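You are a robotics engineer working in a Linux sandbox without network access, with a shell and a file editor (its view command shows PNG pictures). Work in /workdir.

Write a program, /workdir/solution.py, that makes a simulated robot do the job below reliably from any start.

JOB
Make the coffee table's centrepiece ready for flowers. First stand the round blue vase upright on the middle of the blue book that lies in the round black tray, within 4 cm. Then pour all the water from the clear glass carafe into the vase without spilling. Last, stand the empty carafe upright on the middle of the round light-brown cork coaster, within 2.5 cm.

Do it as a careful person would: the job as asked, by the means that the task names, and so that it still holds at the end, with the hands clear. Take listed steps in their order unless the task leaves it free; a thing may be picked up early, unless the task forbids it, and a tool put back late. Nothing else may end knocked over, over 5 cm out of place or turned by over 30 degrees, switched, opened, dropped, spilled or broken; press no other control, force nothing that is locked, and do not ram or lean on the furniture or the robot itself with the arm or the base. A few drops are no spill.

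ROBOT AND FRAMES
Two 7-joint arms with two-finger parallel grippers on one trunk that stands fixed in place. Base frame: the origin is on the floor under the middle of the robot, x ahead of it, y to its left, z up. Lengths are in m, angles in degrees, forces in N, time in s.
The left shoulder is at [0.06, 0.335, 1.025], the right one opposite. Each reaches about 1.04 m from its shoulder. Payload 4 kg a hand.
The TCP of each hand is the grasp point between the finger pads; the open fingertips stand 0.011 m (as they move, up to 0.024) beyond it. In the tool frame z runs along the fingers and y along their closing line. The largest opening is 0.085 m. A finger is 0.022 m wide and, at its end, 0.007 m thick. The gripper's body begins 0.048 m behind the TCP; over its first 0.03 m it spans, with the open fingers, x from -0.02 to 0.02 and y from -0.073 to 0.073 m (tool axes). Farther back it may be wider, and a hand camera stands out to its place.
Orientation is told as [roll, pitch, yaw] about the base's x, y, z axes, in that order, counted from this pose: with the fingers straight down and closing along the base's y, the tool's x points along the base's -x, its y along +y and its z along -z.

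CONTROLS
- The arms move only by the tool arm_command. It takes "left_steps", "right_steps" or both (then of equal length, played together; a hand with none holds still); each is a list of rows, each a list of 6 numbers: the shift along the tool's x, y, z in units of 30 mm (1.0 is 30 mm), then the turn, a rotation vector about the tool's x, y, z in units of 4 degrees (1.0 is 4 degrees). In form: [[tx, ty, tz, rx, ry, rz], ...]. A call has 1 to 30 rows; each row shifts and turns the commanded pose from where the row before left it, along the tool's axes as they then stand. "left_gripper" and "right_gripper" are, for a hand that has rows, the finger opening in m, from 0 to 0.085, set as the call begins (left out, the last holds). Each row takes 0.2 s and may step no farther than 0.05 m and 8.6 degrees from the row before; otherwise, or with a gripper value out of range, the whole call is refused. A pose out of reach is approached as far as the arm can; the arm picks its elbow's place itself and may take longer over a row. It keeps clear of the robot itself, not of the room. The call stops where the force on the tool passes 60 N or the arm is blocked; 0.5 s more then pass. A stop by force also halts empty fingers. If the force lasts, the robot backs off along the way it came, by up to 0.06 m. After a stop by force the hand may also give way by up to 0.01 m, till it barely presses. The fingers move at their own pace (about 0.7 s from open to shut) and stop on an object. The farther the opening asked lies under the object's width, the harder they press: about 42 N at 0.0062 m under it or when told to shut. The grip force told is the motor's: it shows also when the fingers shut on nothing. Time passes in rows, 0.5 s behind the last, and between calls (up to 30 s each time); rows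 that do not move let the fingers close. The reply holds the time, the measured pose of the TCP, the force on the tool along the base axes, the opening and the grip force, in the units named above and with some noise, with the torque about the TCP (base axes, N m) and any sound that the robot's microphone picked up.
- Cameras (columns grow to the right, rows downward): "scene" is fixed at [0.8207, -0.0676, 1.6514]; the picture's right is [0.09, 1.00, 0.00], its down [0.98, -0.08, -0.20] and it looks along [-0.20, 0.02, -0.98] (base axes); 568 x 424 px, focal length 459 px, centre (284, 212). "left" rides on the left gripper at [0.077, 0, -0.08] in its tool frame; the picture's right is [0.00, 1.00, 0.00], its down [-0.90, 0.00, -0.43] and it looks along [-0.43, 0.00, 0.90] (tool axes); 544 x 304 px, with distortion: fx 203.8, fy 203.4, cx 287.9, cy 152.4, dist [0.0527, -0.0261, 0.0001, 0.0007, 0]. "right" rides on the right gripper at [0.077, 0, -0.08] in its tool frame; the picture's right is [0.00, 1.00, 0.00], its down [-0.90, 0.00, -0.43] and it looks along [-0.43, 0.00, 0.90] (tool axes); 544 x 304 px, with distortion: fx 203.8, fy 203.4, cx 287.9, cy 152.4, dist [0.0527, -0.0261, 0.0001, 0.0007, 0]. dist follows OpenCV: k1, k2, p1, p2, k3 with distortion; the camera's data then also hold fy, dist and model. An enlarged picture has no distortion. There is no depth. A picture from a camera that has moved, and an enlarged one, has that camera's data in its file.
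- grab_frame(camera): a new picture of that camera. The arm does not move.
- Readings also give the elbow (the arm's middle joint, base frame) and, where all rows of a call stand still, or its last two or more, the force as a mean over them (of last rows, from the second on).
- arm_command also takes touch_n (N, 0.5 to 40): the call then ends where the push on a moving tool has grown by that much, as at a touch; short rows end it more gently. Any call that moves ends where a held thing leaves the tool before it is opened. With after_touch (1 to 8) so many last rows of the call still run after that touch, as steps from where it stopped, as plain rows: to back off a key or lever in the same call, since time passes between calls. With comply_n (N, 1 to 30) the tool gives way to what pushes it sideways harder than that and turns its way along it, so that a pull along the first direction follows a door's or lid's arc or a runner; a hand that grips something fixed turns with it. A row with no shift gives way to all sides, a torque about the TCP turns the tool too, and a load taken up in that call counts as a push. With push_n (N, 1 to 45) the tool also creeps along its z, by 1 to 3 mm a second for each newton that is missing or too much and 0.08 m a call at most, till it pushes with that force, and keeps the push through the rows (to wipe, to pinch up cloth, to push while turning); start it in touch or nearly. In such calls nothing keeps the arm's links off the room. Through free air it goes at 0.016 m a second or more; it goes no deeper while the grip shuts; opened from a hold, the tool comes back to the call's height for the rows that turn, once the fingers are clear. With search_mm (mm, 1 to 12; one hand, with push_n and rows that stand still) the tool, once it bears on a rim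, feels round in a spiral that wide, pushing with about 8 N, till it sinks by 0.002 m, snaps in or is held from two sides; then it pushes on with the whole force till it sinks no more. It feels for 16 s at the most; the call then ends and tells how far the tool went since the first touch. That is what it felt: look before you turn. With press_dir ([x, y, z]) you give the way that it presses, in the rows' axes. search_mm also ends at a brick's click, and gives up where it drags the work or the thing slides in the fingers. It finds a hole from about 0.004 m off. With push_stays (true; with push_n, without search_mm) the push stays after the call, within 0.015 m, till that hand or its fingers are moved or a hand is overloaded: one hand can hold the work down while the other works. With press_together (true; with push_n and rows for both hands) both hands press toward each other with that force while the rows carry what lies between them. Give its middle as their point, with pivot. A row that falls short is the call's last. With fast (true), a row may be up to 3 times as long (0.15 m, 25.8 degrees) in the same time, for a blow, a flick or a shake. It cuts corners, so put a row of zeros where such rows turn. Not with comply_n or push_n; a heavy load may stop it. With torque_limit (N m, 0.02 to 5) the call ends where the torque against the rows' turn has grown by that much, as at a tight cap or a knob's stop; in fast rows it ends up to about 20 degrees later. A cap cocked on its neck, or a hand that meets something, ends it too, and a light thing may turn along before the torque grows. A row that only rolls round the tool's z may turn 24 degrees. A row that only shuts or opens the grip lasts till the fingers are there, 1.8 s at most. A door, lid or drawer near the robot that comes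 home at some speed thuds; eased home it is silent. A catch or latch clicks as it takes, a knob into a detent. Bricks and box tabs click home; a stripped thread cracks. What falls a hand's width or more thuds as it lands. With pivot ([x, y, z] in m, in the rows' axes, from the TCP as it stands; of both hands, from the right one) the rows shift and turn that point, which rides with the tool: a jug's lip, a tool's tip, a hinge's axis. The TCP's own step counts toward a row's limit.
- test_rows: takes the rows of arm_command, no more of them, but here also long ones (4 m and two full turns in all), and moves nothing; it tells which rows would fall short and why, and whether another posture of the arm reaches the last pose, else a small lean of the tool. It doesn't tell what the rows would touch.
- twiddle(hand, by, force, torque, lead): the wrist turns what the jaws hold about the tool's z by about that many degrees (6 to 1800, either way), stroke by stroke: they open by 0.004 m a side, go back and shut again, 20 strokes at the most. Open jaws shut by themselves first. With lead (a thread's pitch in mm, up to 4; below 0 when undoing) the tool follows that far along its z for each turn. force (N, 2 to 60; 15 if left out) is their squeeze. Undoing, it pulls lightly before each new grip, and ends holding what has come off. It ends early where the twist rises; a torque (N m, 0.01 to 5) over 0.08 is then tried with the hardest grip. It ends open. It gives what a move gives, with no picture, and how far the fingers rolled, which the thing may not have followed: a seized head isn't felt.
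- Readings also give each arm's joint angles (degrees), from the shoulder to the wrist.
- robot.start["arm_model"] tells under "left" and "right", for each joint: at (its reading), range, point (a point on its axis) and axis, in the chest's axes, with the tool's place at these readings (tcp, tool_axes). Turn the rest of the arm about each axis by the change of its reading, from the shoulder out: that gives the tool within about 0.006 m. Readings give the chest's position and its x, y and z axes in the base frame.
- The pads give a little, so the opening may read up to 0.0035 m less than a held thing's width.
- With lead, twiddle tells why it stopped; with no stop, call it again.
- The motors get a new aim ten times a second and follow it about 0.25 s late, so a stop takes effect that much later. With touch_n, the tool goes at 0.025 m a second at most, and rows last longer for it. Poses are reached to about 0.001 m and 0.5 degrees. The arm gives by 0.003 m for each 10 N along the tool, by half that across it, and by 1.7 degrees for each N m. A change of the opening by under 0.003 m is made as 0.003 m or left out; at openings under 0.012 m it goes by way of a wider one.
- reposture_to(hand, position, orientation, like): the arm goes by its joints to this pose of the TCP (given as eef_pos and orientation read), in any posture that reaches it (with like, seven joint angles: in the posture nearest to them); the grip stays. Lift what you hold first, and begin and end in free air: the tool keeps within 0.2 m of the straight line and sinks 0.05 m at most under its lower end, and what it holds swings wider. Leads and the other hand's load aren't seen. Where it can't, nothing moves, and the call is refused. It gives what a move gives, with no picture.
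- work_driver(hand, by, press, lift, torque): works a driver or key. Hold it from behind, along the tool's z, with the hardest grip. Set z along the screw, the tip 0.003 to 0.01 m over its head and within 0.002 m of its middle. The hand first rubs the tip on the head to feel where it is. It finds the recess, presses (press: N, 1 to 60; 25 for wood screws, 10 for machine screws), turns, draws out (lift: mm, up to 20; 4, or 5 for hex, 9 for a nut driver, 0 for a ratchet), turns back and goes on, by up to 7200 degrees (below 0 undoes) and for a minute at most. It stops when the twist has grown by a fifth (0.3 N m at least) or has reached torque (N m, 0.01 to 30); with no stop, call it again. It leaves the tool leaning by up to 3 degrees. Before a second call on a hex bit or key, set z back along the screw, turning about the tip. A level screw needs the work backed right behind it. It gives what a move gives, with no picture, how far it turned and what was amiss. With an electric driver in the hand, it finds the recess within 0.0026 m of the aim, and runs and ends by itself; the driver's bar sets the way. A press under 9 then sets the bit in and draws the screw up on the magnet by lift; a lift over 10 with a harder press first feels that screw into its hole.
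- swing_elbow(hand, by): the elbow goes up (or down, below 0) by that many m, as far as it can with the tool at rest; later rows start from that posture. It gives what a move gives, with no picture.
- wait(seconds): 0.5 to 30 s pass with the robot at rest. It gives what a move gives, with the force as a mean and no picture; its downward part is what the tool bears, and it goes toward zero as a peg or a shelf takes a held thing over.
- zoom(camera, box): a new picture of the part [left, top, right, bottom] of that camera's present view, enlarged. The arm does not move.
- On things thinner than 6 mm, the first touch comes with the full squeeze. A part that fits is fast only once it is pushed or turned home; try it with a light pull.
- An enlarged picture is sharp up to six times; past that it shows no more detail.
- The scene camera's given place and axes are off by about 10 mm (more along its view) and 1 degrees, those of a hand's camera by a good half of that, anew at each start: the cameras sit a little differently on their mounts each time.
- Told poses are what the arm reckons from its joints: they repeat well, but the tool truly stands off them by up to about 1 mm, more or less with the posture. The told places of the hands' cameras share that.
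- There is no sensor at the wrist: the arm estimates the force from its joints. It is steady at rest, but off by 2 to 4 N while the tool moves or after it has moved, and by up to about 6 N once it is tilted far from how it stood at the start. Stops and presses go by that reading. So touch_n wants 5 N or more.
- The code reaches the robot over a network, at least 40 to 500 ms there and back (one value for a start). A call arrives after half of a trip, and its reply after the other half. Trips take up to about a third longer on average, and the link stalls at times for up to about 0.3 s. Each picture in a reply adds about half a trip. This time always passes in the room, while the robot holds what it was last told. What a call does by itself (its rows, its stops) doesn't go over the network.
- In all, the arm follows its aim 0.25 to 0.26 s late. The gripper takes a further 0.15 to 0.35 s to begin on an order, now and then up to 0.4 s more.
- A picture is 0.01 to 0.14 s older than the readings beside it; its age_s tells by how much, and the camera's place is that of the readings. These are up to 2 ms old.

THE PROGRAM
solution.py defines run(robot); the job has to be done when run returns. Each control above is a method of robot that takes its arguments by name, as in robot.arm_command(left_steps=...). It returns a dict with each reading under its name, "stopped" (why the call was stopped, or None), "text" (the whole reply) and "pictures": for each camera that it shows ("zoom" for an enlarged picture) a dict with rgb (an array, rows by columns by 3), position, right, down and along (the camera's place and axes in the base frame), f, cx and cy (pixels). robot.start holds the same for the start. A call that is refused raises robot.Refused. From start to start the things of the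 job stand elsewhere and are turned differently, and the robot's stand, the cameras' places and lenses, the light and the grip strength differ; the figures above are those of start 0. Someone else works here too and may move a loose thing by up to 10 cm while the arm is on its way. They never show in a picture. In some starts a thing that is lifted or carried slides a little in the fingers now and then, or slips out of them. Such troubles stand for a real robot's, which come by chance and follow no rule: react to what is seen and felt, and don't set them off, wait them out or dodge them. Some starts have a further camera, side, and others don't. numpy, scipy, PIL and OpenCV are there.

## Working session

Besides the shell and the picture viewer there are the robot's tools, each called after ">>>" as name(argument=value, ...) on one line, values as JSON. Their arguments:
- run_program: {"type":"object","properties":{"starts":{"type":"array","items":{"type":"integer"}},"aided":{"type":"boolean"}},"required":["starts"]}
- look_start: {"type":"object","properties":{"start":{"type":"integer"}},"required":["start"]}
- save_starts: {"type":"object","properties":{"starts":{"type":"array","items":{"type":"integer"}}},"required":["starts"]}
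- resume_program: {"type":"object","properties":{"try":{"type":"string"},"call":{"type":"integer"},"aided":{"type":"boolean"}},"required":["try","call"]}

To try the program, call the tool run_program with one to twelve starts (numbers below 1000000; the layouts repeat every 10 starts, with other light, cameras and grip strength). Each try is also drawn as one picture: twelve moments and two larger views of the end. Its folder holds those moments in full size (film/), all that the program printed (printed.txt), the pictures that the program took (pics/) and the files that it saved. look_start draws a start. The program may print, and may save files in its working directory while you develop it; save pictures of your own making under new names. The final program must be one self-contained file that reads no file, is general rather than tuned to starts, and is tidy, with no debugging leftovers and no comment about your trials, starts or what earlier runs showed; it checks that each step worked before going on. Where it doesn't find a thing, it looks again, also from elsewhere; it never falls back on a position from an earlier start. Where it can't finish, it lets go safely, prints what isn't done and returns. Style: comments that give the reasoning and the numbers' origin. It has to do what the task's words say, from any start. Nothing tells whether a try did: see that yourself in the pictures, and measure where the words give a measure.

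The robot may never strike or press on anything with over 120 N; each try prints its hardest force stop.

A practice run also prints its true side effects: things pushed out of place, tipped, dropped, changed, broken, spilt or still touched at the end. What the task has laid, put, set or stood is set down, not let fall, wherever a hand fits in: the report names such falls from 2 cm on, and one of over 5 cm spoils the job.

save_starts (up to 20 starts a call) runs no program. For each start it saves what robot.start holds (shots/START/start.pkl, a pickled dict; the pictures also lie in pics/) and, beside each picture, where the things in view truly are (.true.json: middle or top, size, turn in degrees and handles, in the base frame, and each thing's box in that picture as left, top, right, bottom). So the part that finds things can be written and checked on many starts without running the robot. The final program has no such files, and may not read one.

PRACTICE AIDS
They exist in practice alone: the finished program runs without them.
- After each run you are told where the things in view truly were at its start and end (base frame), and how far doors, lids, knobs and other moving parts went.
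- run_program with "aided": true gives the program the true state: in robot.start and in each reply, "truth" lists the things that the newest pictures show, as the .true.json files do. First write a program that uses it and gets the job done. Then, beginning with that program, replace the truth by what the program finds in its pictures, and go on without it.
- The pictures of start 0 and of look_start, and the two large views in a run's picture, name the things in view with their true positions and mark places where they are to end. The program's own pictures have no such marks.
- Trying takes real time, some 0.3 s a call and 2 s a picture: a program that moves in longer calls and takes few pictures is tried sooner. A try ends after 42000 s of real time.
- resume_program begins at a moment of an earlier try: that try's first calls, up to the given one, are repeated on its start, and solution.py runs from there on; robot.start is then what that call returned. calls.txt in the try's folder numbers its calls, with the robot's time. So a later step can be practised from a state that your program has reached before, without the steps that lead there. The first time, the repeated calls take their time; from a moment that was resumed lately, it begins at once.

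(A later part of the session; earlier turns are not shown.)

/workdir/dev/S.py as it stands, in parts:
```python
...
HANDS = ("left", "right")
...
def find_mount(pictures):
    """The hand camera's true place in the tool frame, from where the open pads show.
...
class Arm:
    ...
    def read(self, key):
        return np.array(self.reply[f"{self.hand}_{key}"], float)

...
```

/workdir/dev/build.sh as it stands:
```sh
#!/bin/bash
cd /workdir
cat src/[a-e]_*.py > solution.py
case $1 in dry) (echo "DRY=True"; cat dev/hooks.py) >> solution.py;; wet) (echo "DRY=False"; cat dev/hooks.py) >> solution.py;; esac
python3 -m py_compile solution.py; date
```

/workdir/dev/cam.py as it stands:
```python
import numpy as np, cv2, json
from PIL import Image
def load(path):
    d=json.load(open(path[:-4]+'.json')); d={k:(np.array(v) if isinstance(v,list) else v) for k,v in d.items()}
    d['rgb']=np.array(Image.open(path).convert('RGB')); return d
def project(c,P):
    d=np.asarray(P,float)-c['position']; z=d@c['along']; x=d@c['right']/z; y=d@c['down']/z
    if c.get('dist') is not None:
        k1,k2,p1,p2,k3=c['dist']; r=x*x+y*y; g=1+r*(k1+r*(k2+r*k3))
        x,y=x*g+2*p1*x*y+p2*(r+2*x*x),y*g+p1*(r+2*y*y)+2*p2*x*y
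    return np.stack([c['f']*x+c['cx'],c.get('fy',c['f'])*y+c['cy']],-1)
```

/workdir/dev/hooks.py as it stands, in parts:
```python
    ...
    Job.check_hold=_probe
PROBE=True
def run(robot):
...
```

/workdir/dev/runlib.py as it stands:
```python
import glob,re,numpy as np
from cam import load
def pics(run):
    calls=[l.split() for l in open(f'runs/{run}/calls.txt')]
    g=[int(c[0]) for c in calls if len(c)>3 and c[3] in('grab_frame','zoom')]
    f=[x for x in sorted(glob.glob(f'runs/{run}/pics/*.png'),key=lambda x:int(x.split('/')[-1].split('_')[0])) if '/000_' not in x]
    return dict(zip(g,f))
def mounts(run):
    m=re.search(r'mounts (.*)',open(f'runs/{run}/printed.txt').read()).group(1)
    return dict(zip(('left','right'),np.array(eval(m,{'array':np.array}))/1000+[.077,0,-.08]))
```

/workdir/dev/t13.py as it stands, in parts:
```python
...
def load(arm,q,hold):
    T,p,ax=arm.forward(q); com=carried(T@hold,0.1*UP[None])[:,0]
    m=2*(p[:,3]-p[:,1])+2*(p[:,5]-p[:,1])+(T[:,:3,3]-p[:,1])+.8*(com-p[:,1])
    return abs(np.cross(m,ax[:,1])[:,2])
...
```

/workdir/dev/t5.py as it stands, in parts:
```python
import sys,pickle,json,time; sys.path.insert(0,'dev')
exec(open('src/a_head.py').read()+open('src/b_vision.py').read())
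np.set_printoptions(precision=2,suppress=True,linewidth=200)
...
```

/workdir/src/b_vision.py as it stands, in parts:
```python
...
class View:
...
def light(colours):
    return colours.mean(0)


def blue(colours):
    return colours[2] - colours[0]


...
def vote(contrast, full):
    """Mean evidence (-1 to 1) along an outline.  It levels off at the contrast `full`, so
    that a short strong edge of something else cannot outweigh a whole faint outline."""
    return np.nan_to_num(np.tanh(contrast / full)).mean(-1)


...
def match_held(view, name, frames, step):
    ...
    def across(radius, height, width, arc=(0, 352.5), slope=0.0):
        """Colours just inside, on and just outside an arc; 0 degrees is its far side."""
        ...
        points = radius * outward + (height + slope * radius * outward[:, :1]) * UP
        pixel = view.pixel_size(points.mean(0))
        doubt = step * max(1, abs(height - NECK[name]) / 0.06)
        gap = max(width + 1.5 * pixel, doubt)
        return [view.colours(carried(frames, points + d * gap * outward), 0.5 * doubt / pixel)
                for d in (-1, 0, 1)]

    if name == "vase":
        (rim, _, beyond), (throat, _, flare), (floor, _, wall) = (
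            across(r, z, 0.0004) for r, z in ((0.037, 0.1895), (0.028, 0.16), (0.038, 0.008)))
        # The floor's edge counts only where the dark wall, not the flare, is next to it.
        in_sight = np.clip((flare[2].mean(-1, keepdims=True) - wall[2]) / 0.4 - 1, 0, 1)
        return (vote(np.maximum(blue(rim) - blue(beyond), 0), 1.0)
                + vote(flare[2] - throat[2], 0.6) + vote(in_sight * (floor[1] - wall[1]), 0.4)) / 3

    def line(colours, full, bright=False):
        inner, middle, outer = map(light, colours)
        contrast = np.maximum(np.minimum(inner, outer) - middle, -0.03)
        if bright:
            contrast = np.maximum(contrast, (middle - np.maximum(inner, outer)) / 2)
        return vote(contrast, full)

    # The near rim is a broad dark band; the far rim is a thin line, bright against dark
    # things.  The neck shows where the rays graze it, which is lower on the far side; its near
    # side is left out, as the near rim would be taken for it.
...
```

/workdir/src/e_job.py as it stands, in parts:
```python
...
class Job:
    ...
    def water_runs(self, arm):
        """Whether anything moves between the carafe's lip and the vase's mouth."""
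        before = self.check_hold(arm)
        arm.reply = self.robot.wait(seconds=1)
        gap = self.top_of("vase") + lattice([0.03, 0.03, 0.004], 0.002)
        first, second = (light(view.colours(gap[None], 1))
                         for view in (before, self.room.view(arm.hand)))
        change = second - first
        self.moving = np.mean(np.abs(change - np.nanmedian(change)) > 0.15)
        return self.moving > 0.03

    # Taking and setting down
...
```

```bash
cd /workdir && cat > dev/edit.py <<'E'
def sub(f,*pairs):
    s=open(f).read()
    for a,b in pairs:
        assert s.count(a)==1,(f,a,s.count(a))
        s=s.replace(a,b)
    open(f,'w').write(s)
def between(f,a,b,new):
    s=open(f).read(); i=s.index(a); j=s.index(b,i); open(f,'w').write(s[:i]+new+s[j:])
E
python3 - <<'E'
import sys; sys.path.insert(0,'dev')
from edit import *
between('src/b_vision.py','        (rim, _, beyond)','    def line(','''        (rim, _, beyond), (throat, _, flare), (floor, _, wall) = (
            across(r, z, 0.0004) for r, z in ((0.037, 0.1895), (0.028, 0.16), (0.037, 0.008)))
        # The floor's edge counts only where the dark wall, not the flare, is next to it.
        far_flare = flare[2][:, [-8, 0, 8]].mean(-1, keepdims=True)
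        in_sight = np.clip((far_flare - wall[2]) / 0.4 - 1, 0, 1)
        return (vote(np.maximum(blue(rim) - blue(beyond), 0), 1.0) + vote(flare[2] - throat[2], 0.6)
                + vote(in_sight * (light(floor) - light(wall)), 0.2)) / 3

''')
sub('src/e_job.py',('''        self.moving = np.mean(np.abs(change - np.nanmedian(change)) > 0.15)
        return self.moving > 0.03
''','''        # The thinnest trickle changes 3 % of these points, the camera's grain none.
        return np.mean(np.abs(change - np.nanmedian(change)) > 0.15) > 0.02
'''))
sub('dev/hooks.py',('PROBE=True','PROBE=False'))
E
grep -ah "TRUTH MOVED" runs/01[1-4]*/printed.txt | awk '$2+0<60 || 1' | cut -c1-100 | grep -v vase; dev/build.sh dry
```

```text
[ 76 113.7] TRUTH MOVED carafe [0.609, -0.148, 0.562] [0.615, -0.149, 0.561] 0
[ 91 131.6] TRUTH MOVED carafe [0.68, -0.045, 0.566] [0.639, -0.033, 0.56] 9
[108 159.0] TRUTH MOVED carafe [0.639, -0.032, 0.56] [0.632, -0.027, 0.56] 3
[ 73 114.2] TRUTH MOVED carafe [0.552, -0.117, 0.562] [0.556, -0.119, 0.561] 0
[ 94 164.3] TRUTH MOVED carafe [0.613, -0.147, 0.562] [0.617, -0.146, 0.561] 0
[130 204.6] TRUTH MOVED carafe [0.87, -0.216, 0.556] [0.874, -0.217, 0.555] 0
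[122 198.3] TRUTH MOVED carafe [0.535, -0.143, 0.567] [0.531, -0.156, 0.564] 6
[123 201.3] TRUTH MOVED carafe [0.531, -0.156, 0.564] [0.524, -0.186, 0.559] 8
[124 202.9] TRUTH MOVED carafe [0.524, -0.186, 0.559] [0.519, -0.183, 0.559] 7
[ 86 117.2] TRUTH MOVED carafe [0.731, -0.343, 0.557] [0.724, -0.341, 0.555] 0
[162 250.7] TRUTH MOVED carafe [0.718, -0.342, 0.556] [0.714, -0.341, 0.555] 0
[225 348.0] TRUTH MOVED carafe [0.706, -0.352, 0.559] [0.7, -0.364, 0.555] 0
[226 351.0] TRUTH MOVED carafe [0.7, -0.364, 0.555] [0.69, -0.37, 0.555] 0
[301 479.7] TRUTH MOVED carafe [0.682, -0.371, 0.557] [0.677, -0.371, 0.555] 0
[272 515.4] TRUTH MOVED carafe [0.752, -0.382, 0.556] [0.749, -0.377, 0.555] 0
[348 661.0] TRUTH MOVED carafe [0.745, -0.374, 0.557] [0.742, -0.37, 0.555] 0
[141 226.8] TRUTH MOVED carafe [0.55, -0.117, 0.562] [0.552, -0.113, 0.561] 0
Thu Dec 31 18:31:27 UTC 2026
```

>>> run_program(starts=[110,111,112,113,114,115,116,117,118,119,0,6], aided=true)

```text
start 110: the program ran to its end; ended at 151 s after 83 calls; force stops 0; side effects: none; picture: runs/015_start110/film.png
truly, at the start (base frame, m): round vase middle [0.629, -0.159, 0.525], turned -14.0 degrees; hardback book middle [0.695, 0.2, 0.446], turned 28.0 degrees; carafe middle [0.909, -0.22, 0.555], turned 162.0 degrees; coaster middle [0.722, -0.349, 0.433], turned 41.0 degrees
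truly, at the end (base frame, m): round vase middle [0.699, 0.2, 0.552], turned 15.0 degrees; hardback book middle [0.695, 0.2, 0.446], turned 28.0 degrees; carafe middle [0.722, -0.346, 0.561], turned 80.0 degrees; coaster middle [0.722, -0.35, 0.433], turned 41.0 degrees
truly, parts that move: blue book cover turns from 0 (shut) to 178 (open) degrees: -0 at the start, -0 to -0 on the way, -0 at the end

start 111: the program ran to its end; ended at 133 s after 87 calls; force stops 0; side effects: none; picture: runs/015_start111/film.png
truly, at the start (base frame, m): round vase middle [0.504, -0.16, 0.525], turned 120.0 degrees; hardback book middle [0.595, 0.235, 0.446], turned 28.0 degrees; carafe middle [0.716, -0.093, 0.555], turned 74.0 degrees; coaster middle [0.737, -0.287, 0.433], turned 140.0 degrees
truly, at the end (base frame, m): round vase middle [0.597, 0.229, 0.552], turned 112.0 degrees; hardback book middle [0.595, 0.235, 0.446], turned 28.0 degrees; carafe middle [0.736, -0.285, 0.561], turned -18.0 degrees; coaster middle [0.737, -0.287, 0.433], turned 140.0 degrees
truly, parts that move: blue book cover turns from 0 (shut) to 178 (open) degrees: -0 at the start, -0 to -0 on the way, -0 at the end

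start 112: the program ran to its end; ended at 130 s after 86 calls; force stops 0; side effects: none; picture: runs/015_start112/film.png
truly, at the start (base frame, m): round vase middle [0.493, -0.318, 0.525], turned -167.0 degrees; hardback book middle [0.611, 0.2, 0.446], turned 28.0 degrees; carafe middle [0.667, -0.294, 0.555], turned -27.0 degrees; coaster middle [0.608, -0.149, 0.433], turned 23.0 degrees
truly, at the end (base frame, m): round vase middle [0.612, 0.197, 0.552], turned -165.0 degrees; hardback book middle [0.611, 0.2, 0.446], turned 28.0 degrees; carafe middle [0.613, -0.15, 0.561], turned 17.0 degrees; coaster middle [0.608, -0.149, 0.433], turned 23.0 degrees
truly, parts that move: blue book cover turns from 0 (shut) to 178 (open) degrees: -0 at the start, -0 to -0 on the way, -0 at the end

start 113: the program ran to its end; ended at 130 s after 81 calls; force stops 0; side effects: none; picture: runs/015_start113/film.png
truly, at the start (base frame, m): round vase middle [0.406, -0.227, 0.525], turned -48.0 degrees; hardback book middle [0.645, 0.289, 0.446], turned 28.0 degrees; carafe middle [0.865, -0.214, 0.555], turned -12.0 degrees; coaster middle [0.698, -0.054, 0.433], turned 126.0 degrees
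truly, at the end (base frame, m): round vase middle [0.642, 0.284, 0.552], turned 35.0 degrees; hardback book middle [0.645, 0.289, 0.446], turned 28.0 degrees; carafe middle [0.693, -0.051, 0.561], turned 0.0 degrees; coaster middle [0.698, -0.054, 0.433], turned 126.0 degrees
truly, parts that move: blue book cover turns from 0 (shut) to 178 (open) degrees: -0 at the start, -0 to -0 on the way, -0 at the end

start 114: the program ran to its end; ended at 157 s after 84 calls; force stops 0; side effects: none; picture: runs/015_start114/film.png
truly, at the start (base frame, m): round vase middle [0.475, -0.333, 0.525], turned 102.0 degrees; hardback book middle [0.645, 0.205, 0.446], turned 28.0 degrees; carafe middle [0.919, -0.135, 0.555], turned 24.0 degrees; coaster middle [0.548, -0.121, 0.433], turned -8.0 degrees
truly, at the end (base frame, m): round vase middle [0.646, 0.199, 0.552], turned 114.0 degrees; hardback book middle [0.645, 0.205, 0.446], turned 28.0 degrees; carafe middle [0.552, -0.123, 0.561], turned 74.0 degrees; coaster middle [0.548, -0.121, 0.433], turned -8.0 degrees
truly, parts that move: blue book cover turns from 0 (shut) to 178 (open) degrees: -0 at the start, -0 to -0 on the way, -0 at the end

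start 115: the program ran to its end; ended at 271 s after 147 calls; force stops 0; side effects: none; picture: runs/015_start115/film.png
truly, at the start (base frame, m): round vase middle [0.423, -0.18, 0.525], turned 0.0 degrees; hardback book middle [0.585, 0.15, 0.446], turned 28.0 degrees; carafe middle [0.74, -0.343, 0.555], turned 143.0 degrees; coaster middle [0.514, -0.36, 0.433], turned -140.0 degrees
truly, at the end (base frame, m): round vase middle [0.584, 0.147, 0.552], turned 62.0 degrees; hardback book middle [0.585, 0.15, 0.446], turned 28.0 degrees; carafe middle [0.515, -0.359, 0.561], turned 40.0 degrees; coaster middle [0.514, -0.36, 0.433], turned -140.0 degrees
truly, parts that move: blue book cover turns from 0 (shut) to 178 (open) degrees: -0 at the start, -0 to -0 on the way, -0 at the end

start 116: the program ran to its end; ended at 141 s after 83 calls; force stops 0; side effects: none; picture: runs/015_start116/film.png
truly, at the start (base frame, m): round vase middle [0.479, -0.206, 0.525], turned 2.0 degrees; hardback book middle [0.633, 0.15, 0.446], turned 28.0 degrees; carafe middle [0.834, -0.199, 0.555], turned 154.0 degrees; coaster middle [0.653, -0.26, 0.433], turned 25.0 degrees
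truly, at the end (base frame, m): round vase middle [0.631, 0.147, 0.552], turned -4.0 degrees; hardback book middle [0.633, 0.15, 0.446], turned 28.0 degrees; carafe middle [0.652, -0.257, 0.561], turned -179.0 degrees; coaster middle [0.653, -0.26, 0.433], turned 25.0 degrees
truly, parts that move: blue book cover turns from 0 (shut) to 178 (open) degrees: -0 at the start, -0 to -0 on the way, -0 at the end

start 117: the program ran to its end; ended at 132 s after 81 calls; force stops 0; side effects: none; picture: runs/015_start117/film.png
truly, at the start (base frame, m): round vase middle [0.42, -0.293, 0.525], turned -174.0 degrees; hardback book middle [0.645, 0.098, 0.446], turned 28.0 degrees; carafe middle [0.763, -0.392, 0.555], turned 172.0 degrees; coaster middle [0.847, -0.256, 0.433], turned -25.0 degrees
truly, at the end (base frame, m): round vase middle [0.643, 0.099, 0.552], turned 141.0 degrees; hardback book middle [0.645, 0.098, 0.446], turned 28.0 degrees; carafe middle [0.846, -0.251, 0.561], turned 168.0 degrees; coaster middle [0.847, -0.257, 0.433], turned -25.0 degrees
truly, parts that move: blue book cover turns from 0 (shut) to 178 (open) degrees: -0 at the start, -0 to -0 on the way, -0 at the end

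start 118: the program ran to its end; ended at 151 s after 83 calls; force stops 0; side effects: none; picture: runs/015_start118/film.png
truly, at the start (base frame, m): round vase middle [0.468, -0.184, 0.525], turned -84.0 degrees; hardback book middle [0.675, 0.2, 0.446], turned 28.0 degrees; carafe middle [0.866, -0.337, 0.555], turned -79.0 degrees; coaster middle [0.71, -0.321, 0.433], turned 101.0 degrees
truly, at the end (base frame, m): round vase middle [0.673, 0.199, 0.552], turned -15.0 degrees; hardback book middle [0.675, 0.2, 0.446], turned 28.0 degrees; carafe middle [0.707, -0.319, 0.561], turned -141.0 degrees; coaster middle [0.711, -0.321, 0.433], turned 101.0 degrees
truly, parts that move: blue book cover turns from 0 (shut) to 178 (open) degrees: -0 at the start, -0 to -0 on the way, -0 at the end

start 119: the program ran to its end; ended at 125 s after 82 calls; force stops 0; side effects: none; picture: runs/015_start119/film.png
truly, at the start (base frame, m): round vase middle [0.518, 0.035, 0.525], turned 6.0 degrees; hardback book middle [0.645, 0.418, 0.446], turned 28.0 degrees; carafe middle [0.688, 0.037, 0.555], turned -179.0 degrees; coaster middle [0.581, -0.147, 0.433], turned 159.0 degrees
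truly, at the end (base frame, m): round vase middle [0.645, 0.414, 0.552], turned 48.0 degrees; hardback book middle [0.645, 0.418, 0.446], turned 28.0 degrees; carafe middle [0.582, -0.143, 0.561], turned -148.0 degrees
truly, parts that move: blue book cover turns from 0 (shut) to 178 (open) degrees: -0 at the start, -0 to -0 on the way, -0 at the end

start 0: the program ran to its end; ended at 156 s after 107 calls; force stops 0; side effects: none; picture: runs/015_start0/film.png
truly, at the start (base frame, m): round vase middle [0.629, -0.159, 0.525], turned -14.0 degrees; hardback book middle [0.695, 0.2, 0.446], turned 28.0 degrees; carafe middle [0.909, -0.22, 0.555], turned 162.0 degrees; coaster middle [0.722, -0.349, 0.433], turned 41.0 degrees
truly, at the end (base frame, m): round vase middle [0.693, 0.202, 0.552], turned 17.0 degrees; hardback book middle [0.695, 0.2, 0.446], turned 28.0 degrees; carafe middle [0.725, -0.348, 0.561], turned 79.0 degrees; coaster middle [0.722, -0.349, 0.433], turned 41.0 degrees
truly, parts that move: blue book cover turns from 0 (shut) to 178 (open) degrees: -0 at the start, -0 to -0 on the way, -0 at the end

start 6: the program ran to its end; ended at 251 s after 185 calls; force stops 0; side effects: none; picture: runs/015_start6/film.png
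truly, at the start (base frame, m): round vase middle [0.479, -0.206, 0.525], turned 2.0 degrees; hardback book middle [0.633, 0.15, 0.446], turned 28.0 degrees; carafe middle [0.834, -0.199, 0.555], turned 154.0 degrees; coaster middle [0.653, -0.26, 0.433], turned 25.0 degrees
truly, at the end (base frame, m): round vase middle [0.633, 0.149, 0.552], turned 62.0 degrees; hardback book middle [0.633, 0.15, 0.446], turned 28.0 degrees; carafe middle [0.657, -0.26, 0.561], turned -179.0 degrees; coaster middle [0.653, -0.26, 0.433], turned 25.0 degrees
truly, parts that move: blue book cover turns from 0 (shut) to 178 (open) degrees: -0 at the start, -0 to -0 on the way, -0 at the end
```

```bash
cd /workdir; for r in runs/015*; do echo "== $r"; grep -aE 'Trouble|Not done|moved|MOVED|GRASP|REFUSED|MISSING|heard|False|test' $r/printed.txt | cut -c1-190; done; for s in 115 0 6; do echo; grep -aE 'hold|release|MOVED|Trouble|stopped' runs/015_start$s/printed.txt | cut -c1-170 | head -40; done; python3 dev/t15.py | grep -v '^014'
```

```text
== runs/015_start0
[  3  17.2] GRASP vase left 45
Trouble: the vase has slid in the fingers.
[ 29  52.8] GRASP vase left 45
[ 63  97.8] GRASP carafe right 30
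[ 94 133.6] look coaster err [-0.1 -1.3  0. ] MISSING ['coaster']
[107 154.6] look book err [-0.5 -3.3  0. ] coaster err [-0.1 -1.3  0. ] vase err [-2.5 -1.5 -0. ] carafe err [-0.5 -0.  -0. ] MISSING ['coaster']
== runs/015_start110
[  3  19.5] GRASP vase left 45
[ 37  78.5] GRASP carafe right 30
[ 69 123.0] look coaster err [-0.7 -0.   0. ] MISSING ['coaster']
[ 83 148.5] look book err [ 1.8 -2.   0. ] coaster err [-0.7  1.   0. ] vase err [-0.5  2.5 -0. ] carafe err [-1.   1.5 -0. ] MISSING ['coaster']
== runs/015_start111
[  3  19.2] GRASP vase left 55
[  5  26.4] TRUTH MOVED vase [0.504, -0.16, 0.525] [0.547, -0.211, 0.527] 3
[  7  26.4] TRUTH MOVED vase [0.546, -0.21, 0.525] [0.557, -0.224, 0.525] 0
[  7  26.4] close vase False err [-33.2  48.   -0. ] 0.05
Something has been moved; looking for the vase again.
[ 44  77.0] GRASP carafe right 30
== runs/015_start112
[  3  18.8] GRASP vase right 45
[  5  23.9] TRUTH MOVED vase [0.493, -0.318, 0.525] [0.491, -0.3, 0.525] 1
[  6  23.9] TRUTH MOVED vase [0.491, -0.3, 0.525] [0.487, -0.269, 0.525] 0
[  7  23.9] TRUTH MOVED vase [0.487, -0.269, 0.525] [0.484, -0.245, 0.525] 0
[  7  23.9] close vase False err [-11.7 -60.7  -0. ] 0.13
Something has been moved; looking for the vase again.
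[ 44  73.7] GRASP carafe right 30
== runs/015_start113
[  3  17.5] GRASP vase left 45
[ 37  70.2] GRASP carafe right 30
[ 68 108.6] look coaster err [-0.1  0.5  0. ] MISSING ['coaster']
[ 81 128.3] look book err [-0.5 -0.7  0. ] coaster err [-0.1  0.5  0. ] vase err [-1.  2. -0.] carafe err [-0.5  0.5 -0. ] MISSING ['coaster']
== runs/015_start114
[  3  18.4] GRASP vase right 45
[ 37  80.0] GRASP carafe right 22
[ 70 130.1] look coaster err [ 2.1 -4.5  0. ] MISSING ['coaster']
[ 84 154.2] look book err [ 1.3 -3.7  0. ] coaster err [ 2.1 -4.5  0. ] vase err [ 0.5 -5.  -0. ] carafe err [ 0.5  0.5 -0. ] MISSING ['coaster']
== runs/015_start115
[  3  18.1] GRASP vase right 55
Trouble: the vase has slipped out of the fingers.
[ 27  61.2] GRASP vase left 55
[ 61 122.2] GRASP carafe right 30
Trouble: the carafe has slid in the fingers.
[ 96 181.4] TRUTH MOVED carafe [0.733, -0.344, 0.556] [0.729, -0.345, 0.555] 0
[100 190.0] GRASP carafe right 30
[133 239.8] look coaster err [1.1 0.  0. ] MISSING ['coaster']
[147 267.6] look book err [-1.5 -1.   0. ] coaster err [1.1 0.  0. ] vase err [-3.   2.5 -0. ] carafe err [-0.5 -1.5 -0. ] MISSING ['coaster']
== runs/015_start116
[  3  20.5] GRASP vase right 45
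[ 37  76.3] GRASP carafe right 30
[ 69 117.2] look coaster err [0.5 0.9 0. ] MISSING ['coaster']
[ 83 138.7] look book err [-0.2 -3.   0. ] coaster err [0.5 0.9 0. ] vase err [-1. -1. -0.] carafe err [ 0.5 -0.5 -0. ] MISSING ['coaster']
== runs/015_start117
[  3  16.8] GRASP vase right 55
[ 37  70.5] GRASP carafe right 30
[ 68 109.5] look coaster err [-0.9  1.2  0. ] MISSING ['coaster']
[ 81 130.4] look book err [-0.3 -0.7  0. ] coaster err [-0.9  2.2  0. ] vase err [-2.   0.5 -0. ] carafe err [-1.  -0.5 -0. ] MISSING ['coaster']
== runs/015_start118
[  3  19.0] GRASP vase left 45
[ 37  76.9] GRASP carafe right 30
[ 69 121.6] look coaster err [-1.   0.4  0. ] MISSING ['coaster']
[ 83 147.5] look book err [-2.8 -2.   0. ] coaster err [-2.   0.4  0. ] vase err [-3.5  2.  -0. ] carafe err [-2.  -1.5 -0. ] MISSING ['coaster']
== runs/015_start119
[  3  17.2] GRASP vase left 45
[ 37  62.7] GRASP carafe left 30
[ 69 103.3] look coaster err [1.8 1.  0. ] MISSING ['coaster']
[ 82 124.1] look book err [-1.5 -1.7  0. ] coaster err [1.8 2.  0. ] vase err [-2.5 -1.  -0. ] carafe err [ 1.5  1.  -0. ] MISSING ['coaster']
== runs/015_start6
[  3  19.0] GRASP vase right 45
[  5  24.3] TRUTH MOVED vase [0.479, -0.206, 0.525] [0.496, -0.15, 0.525] 0
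[  7  24.3] TRUTH MOVED vase [0.496, -0.149, 0.525] [0.504, -0.123, 0.525] 0
[  7  24.3] close vase False err [-16.2 -69.   -0. ] 0.13
Something has been moved; looking for the vase again.
Trouble: the vase has slipped out of the fingers.
[ 34  58.9] GRASP vase left 45
[ 68 103.4] GRASP carafe right 30
Trouble: the carafe has slid in the fingers.
[ 99 147.0] GRASP carafe right 30
Trouble: the carafe has slid in the fingers.
[135 191.6] TRUTH MOVED carafe [0.827, -0.204, 0.557] [0.822, -0.206, 0.555] 0
[139 199.7] GRASP carafe right 30
[171 232.4] look coaster err [ 2.4 -0.9  0. ] MISSING ['coaster']
[185 250.3] look book err [ 0. -1.  0.] coaster err [ 2.4 -0.9  0. ] vase err [-2.   3.5 -0. ] carafe err [ 1.5  1.  -0. ] MISSING ['coaster']

[ 17  40.8] hold rim [ 0.7  0.3 -1.3] lean [0.5 0.2] q 0.67 tilt 0 centre err [ 0.1  0.5 -0.3] true tilt 0 w 76.0 25.9 F [-1.1  0.4  0.3]
[ 19  43.8] hold rim [ 1.1  0.3 -4.5] lean [0.2 0.2] q 0.69 tilt 0 centre err [-0.1  0.7 -0.3] true tilt 0 w 73.1 25.5 F [ 0.3  1.7 -7.8]
[ 20  46.9] arm_command ['stopped in row 7 (right hand): the held thing left the tool; the commanded pose is now the measured one']
Trouble: the vase has slipped out of the fingers.
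[ 41  84.9] hold rim [-0.4  0.  -1.5] lean [0.2 0. ] q 0.67 tilt 1 centre err [-1.1 -0.5 -1.5] true tilt 0 w 76.7 25.3 F [-2.1  1.1  1.4]
[ 43  88.0] hold rim [ 0.2  0.2 -6.3] lean [-0.   0.5] q 0.71 tilt 1 centre err [-1.3 -0.7 -1.5] true tilt 1 w 73.1 24.9 F [-0.2  2.7 -6.6]
[ 45  92.9] hold rim [ 0.2  0.2 -6.3] lean [-0.   0.5] q 0.69 tilt 1 centre err [-1.8 -0.7 -1.2] true tilt 0 w 73.1 25.3 F [-0.6  0.  -5.8]
[ 51 100.8] hold rim [ 0.1  0.1 -6.3] lean [0.2 0.2] q 0.67 tilt 0 centre err [ 0.6 -0.5 -1.5] true tilt 0 w 73.1 25.8 F [-1.7  0.6 -7.3]
[ 53 104.6] hold rim [ 0.4 -0.  -6.3] lean [ 0.5 -0. ] q 0.65 tilt 0 centre err [-0.2 -1.4 -1.9] true tilt 1 w 73.1 25.3 F [-1.9  0.3 -7. ]
[ 55 110.5] arm_command ['stopped in row 10 (left hand): the force on the tool changed by as much as was asked; the commanded pose now l']
[ 56 110.5] hold rim [ 0.5 -0.  -6.5] lean [ 0.7 -0. ] q 0.64 tilt 0 centre err [ 0.1 -0.1 -1.7] true tilt 1 w 73.1 24.7 F [-1.2  0.7 -5.3]
[ 56 110.5] release foot [584.3 149.  456.3] [0.456, 0.65] F [-1.2  0.7 -5.3]
[ 75 144.7] hold rim [ 4.   0.2 -0. ] lean [1.4 0.5] q 0.48 tilt 1 centre err [-0.1 -1.6  0.7] true tilt 0 w 56.9 25.5 F [ 2.6 -4.1  3. ]
[ 77 147.4] hold rim [ 2.5  0.3 -0.8] lean [-0.5  1.2] q 0.49 tilt 1 centre err [ 2.3 -0.9  0.2] true tilt 0 w 56.5 25.4 F [ 2.6 -2.4 -7.4]
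[ 79 152.2] hold rim [ 2.3  0.3 -0.8] lean [-0.7  1.2] q 0.52 tilt 2 centre err [ 2.2 -0.9  0.3] true tilt 0 w 56.5 24.9 F [ 2.2 -3.1 -5.6]
[ 84 159.1] hold rim [14.8 -0.4 -6. ] lean [3.6 0.5] q 0.44 tilt 4 centre err [ 3.7  1.4 -0.4] true tilt 6 w 56.5 24.7 F [ 1.3 -1.5 -5.6]
Trouble: the carafe has slid in the fingers.
[ 90 169.2] hold rim [20.9 -0.2 -8.1] lean [4.1 0.5] q 0.44 tilt 0 centre err [ 4.3  1.4 -0.5] true tilt 3 w 56.2 23.2 F [ 3.8 -3.1 -5.8]
[ 92 173.3] hold rim [20.9 -0.2 -8.1] lean [4.1 0.5] q 0.43 tilt 0 centre err [ 5.4  0.2 -0.3] true tilt 3 w 56.2 23.3 F [ 3.3 -2.5 -6.6]
[ 94 178.5] arm_command ['stopped in row 8 (right hand): the force on the tool changed by as much as was asked; the commanded pose now l']
[ 95 178.5] hold rim [20.9 -0.2 -8.1] lean [4.1 0.5] q 0.43 tilt 0 centre err [5.  0.4 0.7] true tilt 2 w 56.2 23.0 F [ 3.4 -2.  -2. ]
[ 95 178.5] release foot [ 738.8 -343.5  431.7] [0.429, 0.684] F [ 3.4 -2.  -2. ]
[ 96 181.4] TRUTH MOVED carafe [0.733, -0.344, 0.556] [0.729, -0.345, 0.555] 0
[114 212.2] hold rim [1.7 0.8 1.2] lean [0.5 1.2] q 0.52 tilt 1 centre err [ 0.3 -1.6  0.7] true tilt 0 w 57.6 25.2 F [ 3.9 -3.6  0.6]
[116 214.9] hold rim [1.3 1.  1. ] lean [-0.2  1.4] q 0.51 tilt 1 centre err [ 1.4 -2.2  1. ] true tilt 0 w 57.6 25.8 F [ 3.9 -2.  -5. ]
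[118 219.7] hold rim [1.3 1.  1. ] lean [-0.2  1.4] q 0.54 tilt 1 centre err [ 1.6 -1.9  0.4] true tilt 0 w 57.6 25.7 F [ 3.1 -2.4 -6.6]
[123 226.3] hold rim [0.2 0.1 1. ] lean [-1.4 -0.5] q 0.40 tilt 2 centre err [ 0.   2.6 -0.1] true tilt 1 w 57.6 25.8 F [ 2.2 -0.6 -7.4]
[134 239.8] hold rim [ 7.  -0.4 -1.6] lean [ 4.1 -0.2] q 0.42 tilt 6 centre err [ 0.2 -1.2  0.8] true tilt 6 w 56.5 22.6 F [ 3.  -1.3 -6.6]
[136 245.6] hold rim [ 7.  -0.4 -1.6] lean [ 4.1 -0.2] q 0.42 tilt 0 centre err [-0.  -1.1  1. ] true tilt 1 w 56.5 22.8 F [ 2.4 -1.7 -6.7]
[138 251.0] arm_command ['stopped in row 8 (right hand): the force on the tool changed by as much as was asked; the commanded pose now l']
[139 251.0] hold rim [ 7.  -0.4 -1.6] lean [ 4.1 -0.2] q 0.42 tilt 0 centre err [-0.2 -1.5  0.5] true tilt 0 w 56.5 22.3 F [ 1.3 -1.  -3.2]
[139 251.0] release foot [ 514.3 -360.4  436.5] [0.436, 0.686] F [ 1.3 -1.  -3.2]

[ 17  35.1] hold rim [-0.7 -0.5 -3.3] lean [ 0.2 -0. ] q 0.72 tilt 0 centre err [ 0.3 -1.4 -0.5] true tilt 0 w 73.1 41.6 F [-3.   1.5  2.9]
[ 19  37.6] hold rim [ -2.3  -0.2 -17.2] lean [-0.   0.2] q 0.73 tilt 0 centre err [ 0.3 -1.5 -0.1] true tilt 0 w 73.8 41.8 F [-3.8 -0.9  2.5]
Trouble: the vase has slid in the fingers.
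[ 21  39.1] hold rim [ -2.3  -0.2 -17. ] lean [-0.   0.2] q 0.74 tilt 0 centre err [ 0.3 -1.5  0.1] true tilt 0 w 73.8 42.1 F [-3.4 -0.9  1.9]
[ 22  40.9] arm_command ['stopped in row 4 (left hand): the force on the tool changed by as much as was asked; the commanded pose now li']
[ 23  40.9] hold rim [ -2.1  -0.2 -17.5] lean [-0.   0.2] q 0.75 tilt 0 centre err [ 0.4 -1.8 -0.5] true tilt 0 w 73.8 42.0 F [-2.5 -0.1 -0.3]
[ 23  40.9] release foot [ 628.1 -160.1  429.5] [0.43, 0.62] F [-2.5 -0.1 -0.3]
[ 43  70.5] hold rim [-0.2 -0.5 -3.5] lean [ 0.2 -0. ] q 0.72 tilt 0 centre err [-0.1 -1.5 -0.5] true tilt 0 w 73.1 41.0 F [-2.1  1.7  3.1]
[ 45  72.5] hold rim [-0.2 -0.5 -3.5] lean [ 0.2 -0. ] q 0.73 tilt 0 centre err [-0.1 -1.5 -1. ] true tilt 0 w 73.1 40.9 F [-1.9  1.3 -8.3]
[ 47  76.4] hold rim [ 0.6 -0.3 -4.8] lean [2.1 0.5] q 0.71 tilt 2 centre err [ 0.7 -1.9 -0.1] true tilt 2 w 73.1 40.4 F [-1.1  1.6 -8.7]
[ 53  81.6] hold rim [ 0.6 -0.4 -4.8] lean [2.1 0.2] q 0.70 tilt 0 centre err [ 1.2 -0.6 -0.3] true tilt 1 w 73.1 40.8 F [-0.6  1.3 -8. ]
[ 55  84.0] hold rim [ 0.9 -0.4 -4.8] lean [2.4 0.2] q 0.68 tilt 0 centre err [ 1.5 -0.8 -0.5] true tilt 0 w 73.1 39.8 F [-0.8  1.  -6.8]
[ 57  88.6] arm_command ['stopped in row 10 (left hand): the force on the tool changed by as much as was asked; the commanded pose now l']
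[ 58  88.6] hold rim [ 0.6 -0.2 -4.5] lean [2.1 0.2] q 0.68 tilt 0 centre err [ 1.5 -0.8  0.2] true tilt 0 w 73.1 40.5 F [-1.9  0.  -6.8]
[ 58  88.6] release foot [694.9 201.  457.2] [0.457, 0.647] F [-1.9  0.  -6.8]
[ 77 115.5] hold rim [ 1.5  0.6 -1. ] lean [-0.2  1.2] q 0.40 tilt 1 centre err [ 2.  -1.1 -0.4] true tilt 0 w 56.7 41.5 F [ 0.3  0.5 -0.6]
[ 79 117.4] hold rim [ 2.   0.3 -0.8] lean [0.2 1.2] q 0.41 tilt 1 centre err [ 1.9 -1.   0.8] true tilt 0 w 56.7 41.5 F [-0.7  2.  -9.2]
[ 81 121.5] hold rim [ 1.7  0.4 -1. ] lean [0.2 0.7] q 0.40 tilt 1 centre err [ 1.2 -0.3 -0.7] true tilt 0 w 56.7 41.0 F [ 0.4  0.6 -9.2]
[ 86 127.1] hold rim [ 2.5  0.2 -0.8] lean [1.9 0.5] q 0.42 tilt 2 centre err [-1.8 -2.1 -0. ] true tilt 1 w 56.7 41.5 F [  0.5  -0.6 -10.3]
[ 95 133.6] hold rim [ 2.3  0.4 -0.8] lean [1.2 0.7] q 0.42 tilt 1 centre err [-2.2  0.5  0.5] true tilt 2 w 56.7 41.8 F [ 0.6 -0.2 -6.8]
[ 97 136.3] hold rim [ 2.4  0.4 -0.8] lean [1.  0.7] q 0.41 tilt 0 centre err [-1.7 -0.6 -0.4] true tilt 1 w 56.7 41.5 F [-0.1 -0.7 -3.9]
[ 99 140.6] arm_command ['stopped in row 9 (right hand): the force on the tool changed by as much as was asked; the commanded pose now l']
[100 140.6] hold rim [ 2.3  0.4 -0.8] lean [1.2 0.7] q 0.44 tilt 0 centre err [-1.4  0.3 -0.3] true tilt 1 w 56.7 42.0 F [ 1.2 -0.2 -1.7]
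[100 140.6] release foot [ 721.5 -347.9  436.7] [0.436, 0.688] F [ 1.2 -0.2 -1.7]

[  5  24.3] TRUTH MOVED vase [0.479, -0.206, 0.525] [0.496, -0.15, 0.525] 0
[  7  24.3] TRUTH MOVED vase [0.496, -0.149, 0.525] [0.504, -0.123, 0.525] 0
[ 24  42.4] hold rim [ 1.2 -0.2 -1.8] lean [-0.  -0.5] q 0.79 tilt 1 centre err [-0.3  1.9 -0. ] true tilt 0 w 75.2 19.0 F [-0.5 -0.4  5. ]
[ 26  44.8] hold rim [ 1.7 -0.3 -4.5] lean [-0.  -0.7] q 0.79 tilt 1 centre err [-0.6  2.3 -0.4] true tilt 0 w 73.1 19.3 F [-0.3  0.8 -5.5]
[ 27  47.1] arm_command ['stopped in row 7 (right hand): the held thing left the tool; the commanded pose is now the measured one']
Trouble: the vase has slipped out of the fingers.
[ 48  76.2] hold rim [ 1.2 -0.  -2.3] lean [ 0.5 -0. ] q 0.73 tilt 0 centre err [-0.6 -0.8 -0.9] true tilt 0 w 74.5 19.1 F [-1.3  1.8  3.6]
[ 50  78.1] hold rim [ 0.2  0.4 -3.2] lean [-0.   0.5] q 0.73 tilt 1 centre err [-1.  -0.7 -1. ] true tilt 1 w 73.5 17.7 F [-1.1  1.2 -7.7]
[ 52  82.2] hold rim [ 0.2  0.4 -3.2] lean [-0.   0.5] q 0.72 tilt 1 centre err [-0.8 -1.2 -0.7] true tilt 1 w 73.5 17.1 F [-0.8  1.7 -5.4]
[ 58  87.4] hold rim [ 0.9  0.3 -3.5] lean [0.5 0.2] q 0.70 tilt 1 centre err [ 1.7 -1.6 -0.7] true tilt 1 w 73.5 17.6 F [-0.9  0.6 -7.9]
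[ 60  89.8] hold rim [ 0.3  0.3 -3. ] lean [0.2 0.2] q 0.66 tilt 0 centre err [ 1.1 -1.5 -0.6] true tilt 0 w 73.5 16.8 F [-0.7  0.6 -6.7]
[ 62  93.7] arm_command ['stopped in row 6 (left hand): the force on the tool changed by as much as was asked; the commanded pose now li']
[ 63  93.7] hold rim [ 6.2  0.4 -5.3] lean [2.6 0.5] q 0.68 tilt 2 centre err [ 1.5 -0.4  0. ] true tilt 2 w 72.8 15.8 F [-1.8  1.1 -7.6]
[ 63  93.7] release foot [633.6 148.8 458.1] [0.455, 0.652] F [-1.8  1.1 -7.6]
[ 82 120.9] hold rim [ 4.2 -0.5  0.5] lean [ 1.9 -0. ] q 0.54 tilt 2 centre err [1.4 0.7 1.1] true tilt 0 w 57.7 19.7 F [-1.4  0.5 -0.3]
[ 84 122.9] hold rim [ 4.9  0.4 -1.3] lean [2.4 0.7] q 0.53 tilt 2 centre err [2.1 0.5 0.8] true tilt 1 w 56.3 17.7 F [ 1.5  0.9 -9.4]
[ 86 127.0] hold rim [ 5.3  0.1 -9.1] lean [2.4 0.2] q 0.56 tilt 2 centre err [2.8 1.6 1.3] true tilt 3 w 59.5 19.3 F [ 2.4  0.4 -9.5]
Trouble: the carafe has slid in the fingers.
[ 89 129.8] hold rim [ 5.5  0.1 -9.1] lean [2.6 0.2] q 0.57 tilt 3 centre err [2.4 1.5 0.9] true tilt 3 w 59.5 19.7 F [ 2.4  0.4 -9.4]
[ 91 132.3] hold rim [13.   0.2 -9.2] lean [ 4.5 -0. ] q 0.48 tilt 2 centre err [2.5 1.9 1.4] true tilt 2 w 58.4 17.0 F [ 1.8  0.6 -8.2]
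[ 93 136.9] arm_command ['stopped in row 9 (right hand): the force on the tool changed by as much as was asked; the commanded pose now l']
[ 94 136.9] hold rim [13.2  0.2 -9.2] lean [ 4.8 -0. ] q 0.46 tilt 0 centre err [2.1 2.2 0.9] true tilt 0 w 58.4 17.1 F [ 1.4  0.5 -4.2]
[ 94 136.9] release foot [ 833.9 -198.7  430.9] [0.43, 0.68] F [ 1.4  0.5 -4.2]
[113 164.8] hold rim [ 4.1 -0.3  1. ] lean [1.2 0.2] q 0.55 tilt 1 centre err [1.9 0.7 1. ] true tilt 0 w 58.1 19.9 F [ 0.3  0.9 -0.3]
[115 167.3] hold rim [ 4.   0.4 -1. ] lean [1.4 0.7] q 0.53 tilt 2 centre err [2.6 1.4 0.2] true tilt 1 w 56.3 19.9 F [ 1.2  2.1 -9.3]
[117 171.4] hold rim [ 8.2  0.4 -2.6] lean [3.1 0.5] q 0.54 tilt 3 centre err [1.9 1.9 0.7] true tilt 3 w 56.3 19.6 F [ 0.9  1.3 -9.1]
[123 175.8] hold rim [16.7  0.3 -7.1] lean [3.8 1.2] q 0.38 tilt 1 centre err [ 4.   5.3 -0.5] true tilt 3 w 56.3 19.5 F [ 2.6 -0.2 -5.5]
Trouble: the carafe has slid in the fingers.
[129 182.4] hold rim [21.5  0.2 -8.7] lean [ 5.7 -0.2] q 0.44 tilt 3 centre err [4.3 4.2 0.6] true tilt 4 w 56.0 18.7 F [ 1.2  2.2 -7.4]
[131 185.0] hold rim [21.4  0.6 -8.7] lean [4.8 0.7] q 0.42 tilt 1 centre err [5.9 3.7 0.6] true tilt 2 w 56.0 19.1 F [ 0.6 -0.1 -6.8]
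[133 189.3] arm_command ['stopped in row 8 (right hand): the force on the tool changed by as much as was asked; the commanded pose now l']
[134 189.3] hold rim [21.6  0.4 -8.8] lean [5.2 0.2] q 0.41 tilt 0 centre err [5.  4.1 0.1] true tilt 2 w 56.0 18.7 F [ 2.7  0.2 -3.5]
[134 189.3] release foot [ 831.3 -199.6  432.1] [0.429, 0.684] F [ 2.7  0.2 -3.5]
[135 191.6] TRUTH MOVED carafe [0.827, -0.204, 0.557] [0.822, -0.206, 0.555] 0
[153 216.9] hold rim [ 4.3 -0.1  0.5] lean [1.4 0.5] q 0.55 tilt 1 centre err [2.  0.7 0.9] true tilt 0 w 57.7 19.5 F [ 1.6 -0.2 -2.4]
[155 219.3] hold rim [ 4.9  0.4 -1. ] lean [2.4 0.7] q 0.53 tilt 3 centre err [2.  0.2 1.2] true tilt 1 w 56.3 19.9 F [ 1.3  0.4 -9.8]
[157 223.6] hold rim [ 3.8  0.4 -0.8] lean [1.4 0.7] q 0.50 tilt 2 centre err [2.2 1.3 0.6] true tilt 1 w 56.3 19.4 F [ 1.7  1.  -8.3]
[162 227.8] hold rim [ 3.8 -0.  -1. ] lean [ 1.4 -0. ] q 0.40 tilt 1 centre err [0.5 3.2 0.9] true tilt 1 w 56.3 19.6 F [ 3.3 -0.3 -6.6]
[172 232.4] hold rim [11.6 -0.  -4.1] lean [ 5.7 -0. ] q 0.43 tilt 4 centre err [-0.9  1.1  0.1] true tilt 3 w 56.3 19.4 F [ 1.9  2.7 -4.8]
[174 235.4] hold rim [11.6  0.4 -4.1] lean [5.7 0.7] q 0.40 tilt 1 centre err [-0.1  0.6  0.5] true tilt 1 w 56.3 19.1 F [ 1.9  0.8 -3.4]
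vase 235 [-0.74154473 -0.08271476  0.29699576] [1.6383862  0.71560091 1.05927969] [ 1.55241747  2.83116448  3.7303107   6.72555712 11.76605286]
carafe 798 [-1.58645883  0.63720053 -0.26821815] [2.6968772  1.79686332 0.79671015] [ 2.47790234  4.55817722  5.66857189 10.57240422 30.92393895]
015_start114 71 [ 5.2  1.7 -0.7] 0.36 1
015_start115 90 [-4.4  0.9  0.5] 0.44 3
015_start115 92 [-4.8  2.5  0.3] 0.43 3
015_start115 95 [-4.5  2.1 -0.7] 0.43 2
015_start118 53 [ 4.3  2.3 -0.5] 0.45 0
015_start118 55 [ 4.3  1.4 -0.6] 0.48 0
015_start6 123 [-6.6  0.3  0.4] 0.38 3
015_start6 129 [-5.7 -2.  -0.7] 0.44 4
015_start6 131 [-6.9 -0.8 -0.5] 0.42 2
015_start6 134 [-6.3 -1.6 -0.1] 0.41 2
```

```bash
cd /workdir && cat > dev/t24.py <<'E'
import sys,pickle; sys.path.insert(0,'dev')
from S import *
from runlib import *
np.set_printoptions(precision=1,suppress=True,linewidth=200)
for r in sorted(glob.glob('runs/01[45]*')):
    run=r[5:]; P=pics(run); M=mounts(run); out=[]
    for h in HANDS: out.append(f"{h} q{find_mount([load(r+f'/pics/000_{h}.png')])[1]:.2f}")
    calls=[int(m) for m in re.findall(r'\[ *(\d+) +[\d.]+\] close',open(r+'/printed.txt').read())]
    for c in calls[::2]:
        h=P[c][:-4].split('_')[-1]; m,q=find_mount([load(P[c])]); out.append(f'{np.linalg.norm(m-M[h])*1000:.1f}/{q:.2f}')
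    print(run,*out)
Q=[]
for s in range(40):
    st=pickle.load(open(f'shots/{s}/start.pkl','rb'))
    Q+=[(round(find_mount([st['pictures'][h]])[1],2),s,h) for h in HANDS]
print(sorted(Q)[:8])
E
python3 dev/t24.py; ls dev
```

```text
014_start100 left q0.64 right q0.56 2.1/0.71 2.1/0.72 1.7/0.72 1.9/0.72
014_start101 left q0.61 right q0.57 0.0/0.65 0.0/0.67 0.4/0.66 0.4/0.65
014_start102 left q0.63 right q0.58 1.7/0.70 1.9/0.68 1.7/0.69 1.7/0.68
014_start103 left q0.59 right q0.55 0.4/0.66 0.3/0.66 0.3/0.66 0.4/0.68
014_start104 left q0.59 right q0.55 1.3/0.61 1.2/0.64 0.3/0.66 1.4/0.64 1.2/0.57 1.1/0.62 1.1/0.56
014_start105 left q0.59 right q0.58 2.2/0.63 2.2/0.67 2.0/0.64 2.0/0.68 0.2/0.67 0.2/0.68
014_start106 left q0.65 right q0.60 2.0/0.68 0.5/0.67 1.2/0.63 1.0/0.64
014_start107 left q0.58 right q0.56 0.2/0.68 0.2/0.68 0.2/0.67 0.1/0.68
014_start108 left q0.59 right q0.59 1.9/0.69 2.1/0.72 0.3/0.71 0.2/0.69
014_start109 left q0.61 right q0.71 1.5/0.69 1.5/0.70 1.4/0.73 1.5/0.72
015_start0 left q0.64 right q0.67 0.6/0.61 0.6/0.63 0.6/0.62 0.6/0.63 0.2/0.67 0.1/0.68
015_start110 left q0.65 right q0.52 0.2/0.67 0.2/0.70 0.3/0.64 0.1/0.66
015_start111 left q0.64 right q0.67 1.9/0.64 0.0/0.71 0.2/0.71 0.2/0.66 0.4/0.69
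015_start112 left q0.55 right q0.59 0.2/0.66 0.1/0.67 0.1/0.68 0.5/0.69 0.4/0.64
015_start113 left q0.58 right q0.60 0.3/0.65 0.2/0.67 0.9/0.65 0.9/0.64
015_start114 left q0.63 right q0.56 0.2/0.62 0.1/0.66 1.0/0.59 1.0/0.60
015_start115 left q0.53 right q0.58 0.0/0.70 0.0/0.70 2.5/0.65 2.5/0.69 0.3/0.69 0.3/0.70 0.3/0.67 0.2/0.70
015_start116 left q0.62 right q0.65 0.3/0.69 0.5/0.71 0.8/0.71 0.6/0.71
015_start117 left q0.64 right q0.56 1.9/0.66 1.9/0.67 2.3/0.65 2.3/0.67
015_start118 left q0.55 right q0.58 2.2/0.70 2.2/0.70 0.1/0.67 0.1/0.67
015_start119 left q0.65 right q0.65 0.3/0.72 0.2/0.73 0.6/0.74 0.6/0.74
015_start6 left q0.62 right q0.63 2.0/0.67 1.9/0.67 2.0/0.68 0.6/0.66 2.5/0.70 1.9/0.67 1.9/0.66 2.2/0.68 2.2/0.66 2.2/0.68 2.2/0.66
[(0.51, 28, 'left'), (0.51, 28, 'right'), (0.53, 7, 'left'), (0.54, 4, 'right'), (0.54, 38, 'left'), (0.55, 27, 'right'), (0.56, 3, 'right'), (0.56, 10, 'right')]
S.py
build.sh
cam.py
e1.py
e2.py
e3.py
e4.py
e5.py
e6.py
edit.py
held.pkl
held_old.pkl
hooks.py
kin.py
lib0.py
m.png
m1.png
m2.png
m3.png
montage.py
runlib.py
src_bak1
t1.py
t10.py
t11.py
t12.py
t13.py
t14.py
t15.py
t16.py
t17.py
t18.py
t19.py
t2.py
t20.py
t21.py
t22.py
t23.py
t24.py
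t3.py
t4.py
t5.py
t6.py
t7.py
t8.py
t9.py
water.pkl
```

>>> save_starts(starts=[40,41,42,43,44,45,46,47,48,49,50,51,52,53,54,55,56,57,58,59])

```text
shots/40: start.pkl, pics/000_scene.true.json, pics/000_right.true.json, pics/000_left.true.json, pics/000_side.true.json
shots/41: start.pkl, pics/000_scene.true.json, pics/000_right.true.json, pics/000_left.true.json, pics/000_side.true.json
shots/42: start.pkl, pics/000_scene.true.json, pics/000_right.true.json, pics/000_left.true.json
shots/43: start.pkl, pics/000_scene.true.json, pics/000_right.true.json, pics/000_left.true.json
shots/44: start.pkl, pics/000_scene.true.json, pics/000_right.true.json, pics/000_left.true.json, pics/000_side.true.json
shots/45: start.pkl, pics/000_scene.true.json, pics/000_right.true.json, pics/000_left.true.json, pics/000_side.true.json
shots/46: start.pkl, pics/000_scene.true.json, pics/000_right.true.json, pics/000_left.true.json, pics/000_side.true.json
shots/47: start.pkl, pics/000_scene.true.json, pics/000_right.true.json, pics/000_left.true.json, pics/000_side.true.json
shots/48: start.pkl, pics/000_scene.true.json, pics/000_right.true.json, pics/000_left.true.json
shots/49: start.pkl, pics/000_scene.true.json, pics/000_right.true.json, pics/000_left.true.json, pics/000_side.true.json
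shots/50: start.pkl, pics/000_scene.true.json, pics/000_right.true.json, pics/000_left.true.json, pics/000_side.true.json
shots/51: start.pkl, pics/000_scene.true.json, pics/000_right.true.json, pics/000_left.true.json, pics/000_side.true.json
shots/52: start.pkl, pics/000_scene.true.json, pics/000_right.true.json, pics/000_left.true.json
shots/53: start.pkl, pics/000_scene.true.json, pics/000_right.true.json, pics/000_left.true.json
shots/54: start.pkl, pics/000_scene.true.json, pics/000_right.true.json, pics/000_left.true.json, pics/000_side.true.json
shots/55: start.pkl, pics/000_scene.true.json, pics/000_right.true.json, pics/000_left.true.json, pics/000_side.true.json
shots/56: start.pkl, pics/000_scene.true.json, pics/000_right.true.json, pics/000_left.true.json, pics/000_side.true.json
shots/57: start.pkl, pics/000_scene.true.json, pics/000_right.true.json, pics/000_left.true.json, pics/000_side.true.json
shots/58: start.pkl, pics/000_scene.true.json, pics/000_right.true.json, pics/000_left.true.json, pics/000_side.true.json
shots/59: start.pkl, pics/000_scene.true.json, pics/000_right.true.json, pics/000_left.true.json, pics/000_side.true.json
```

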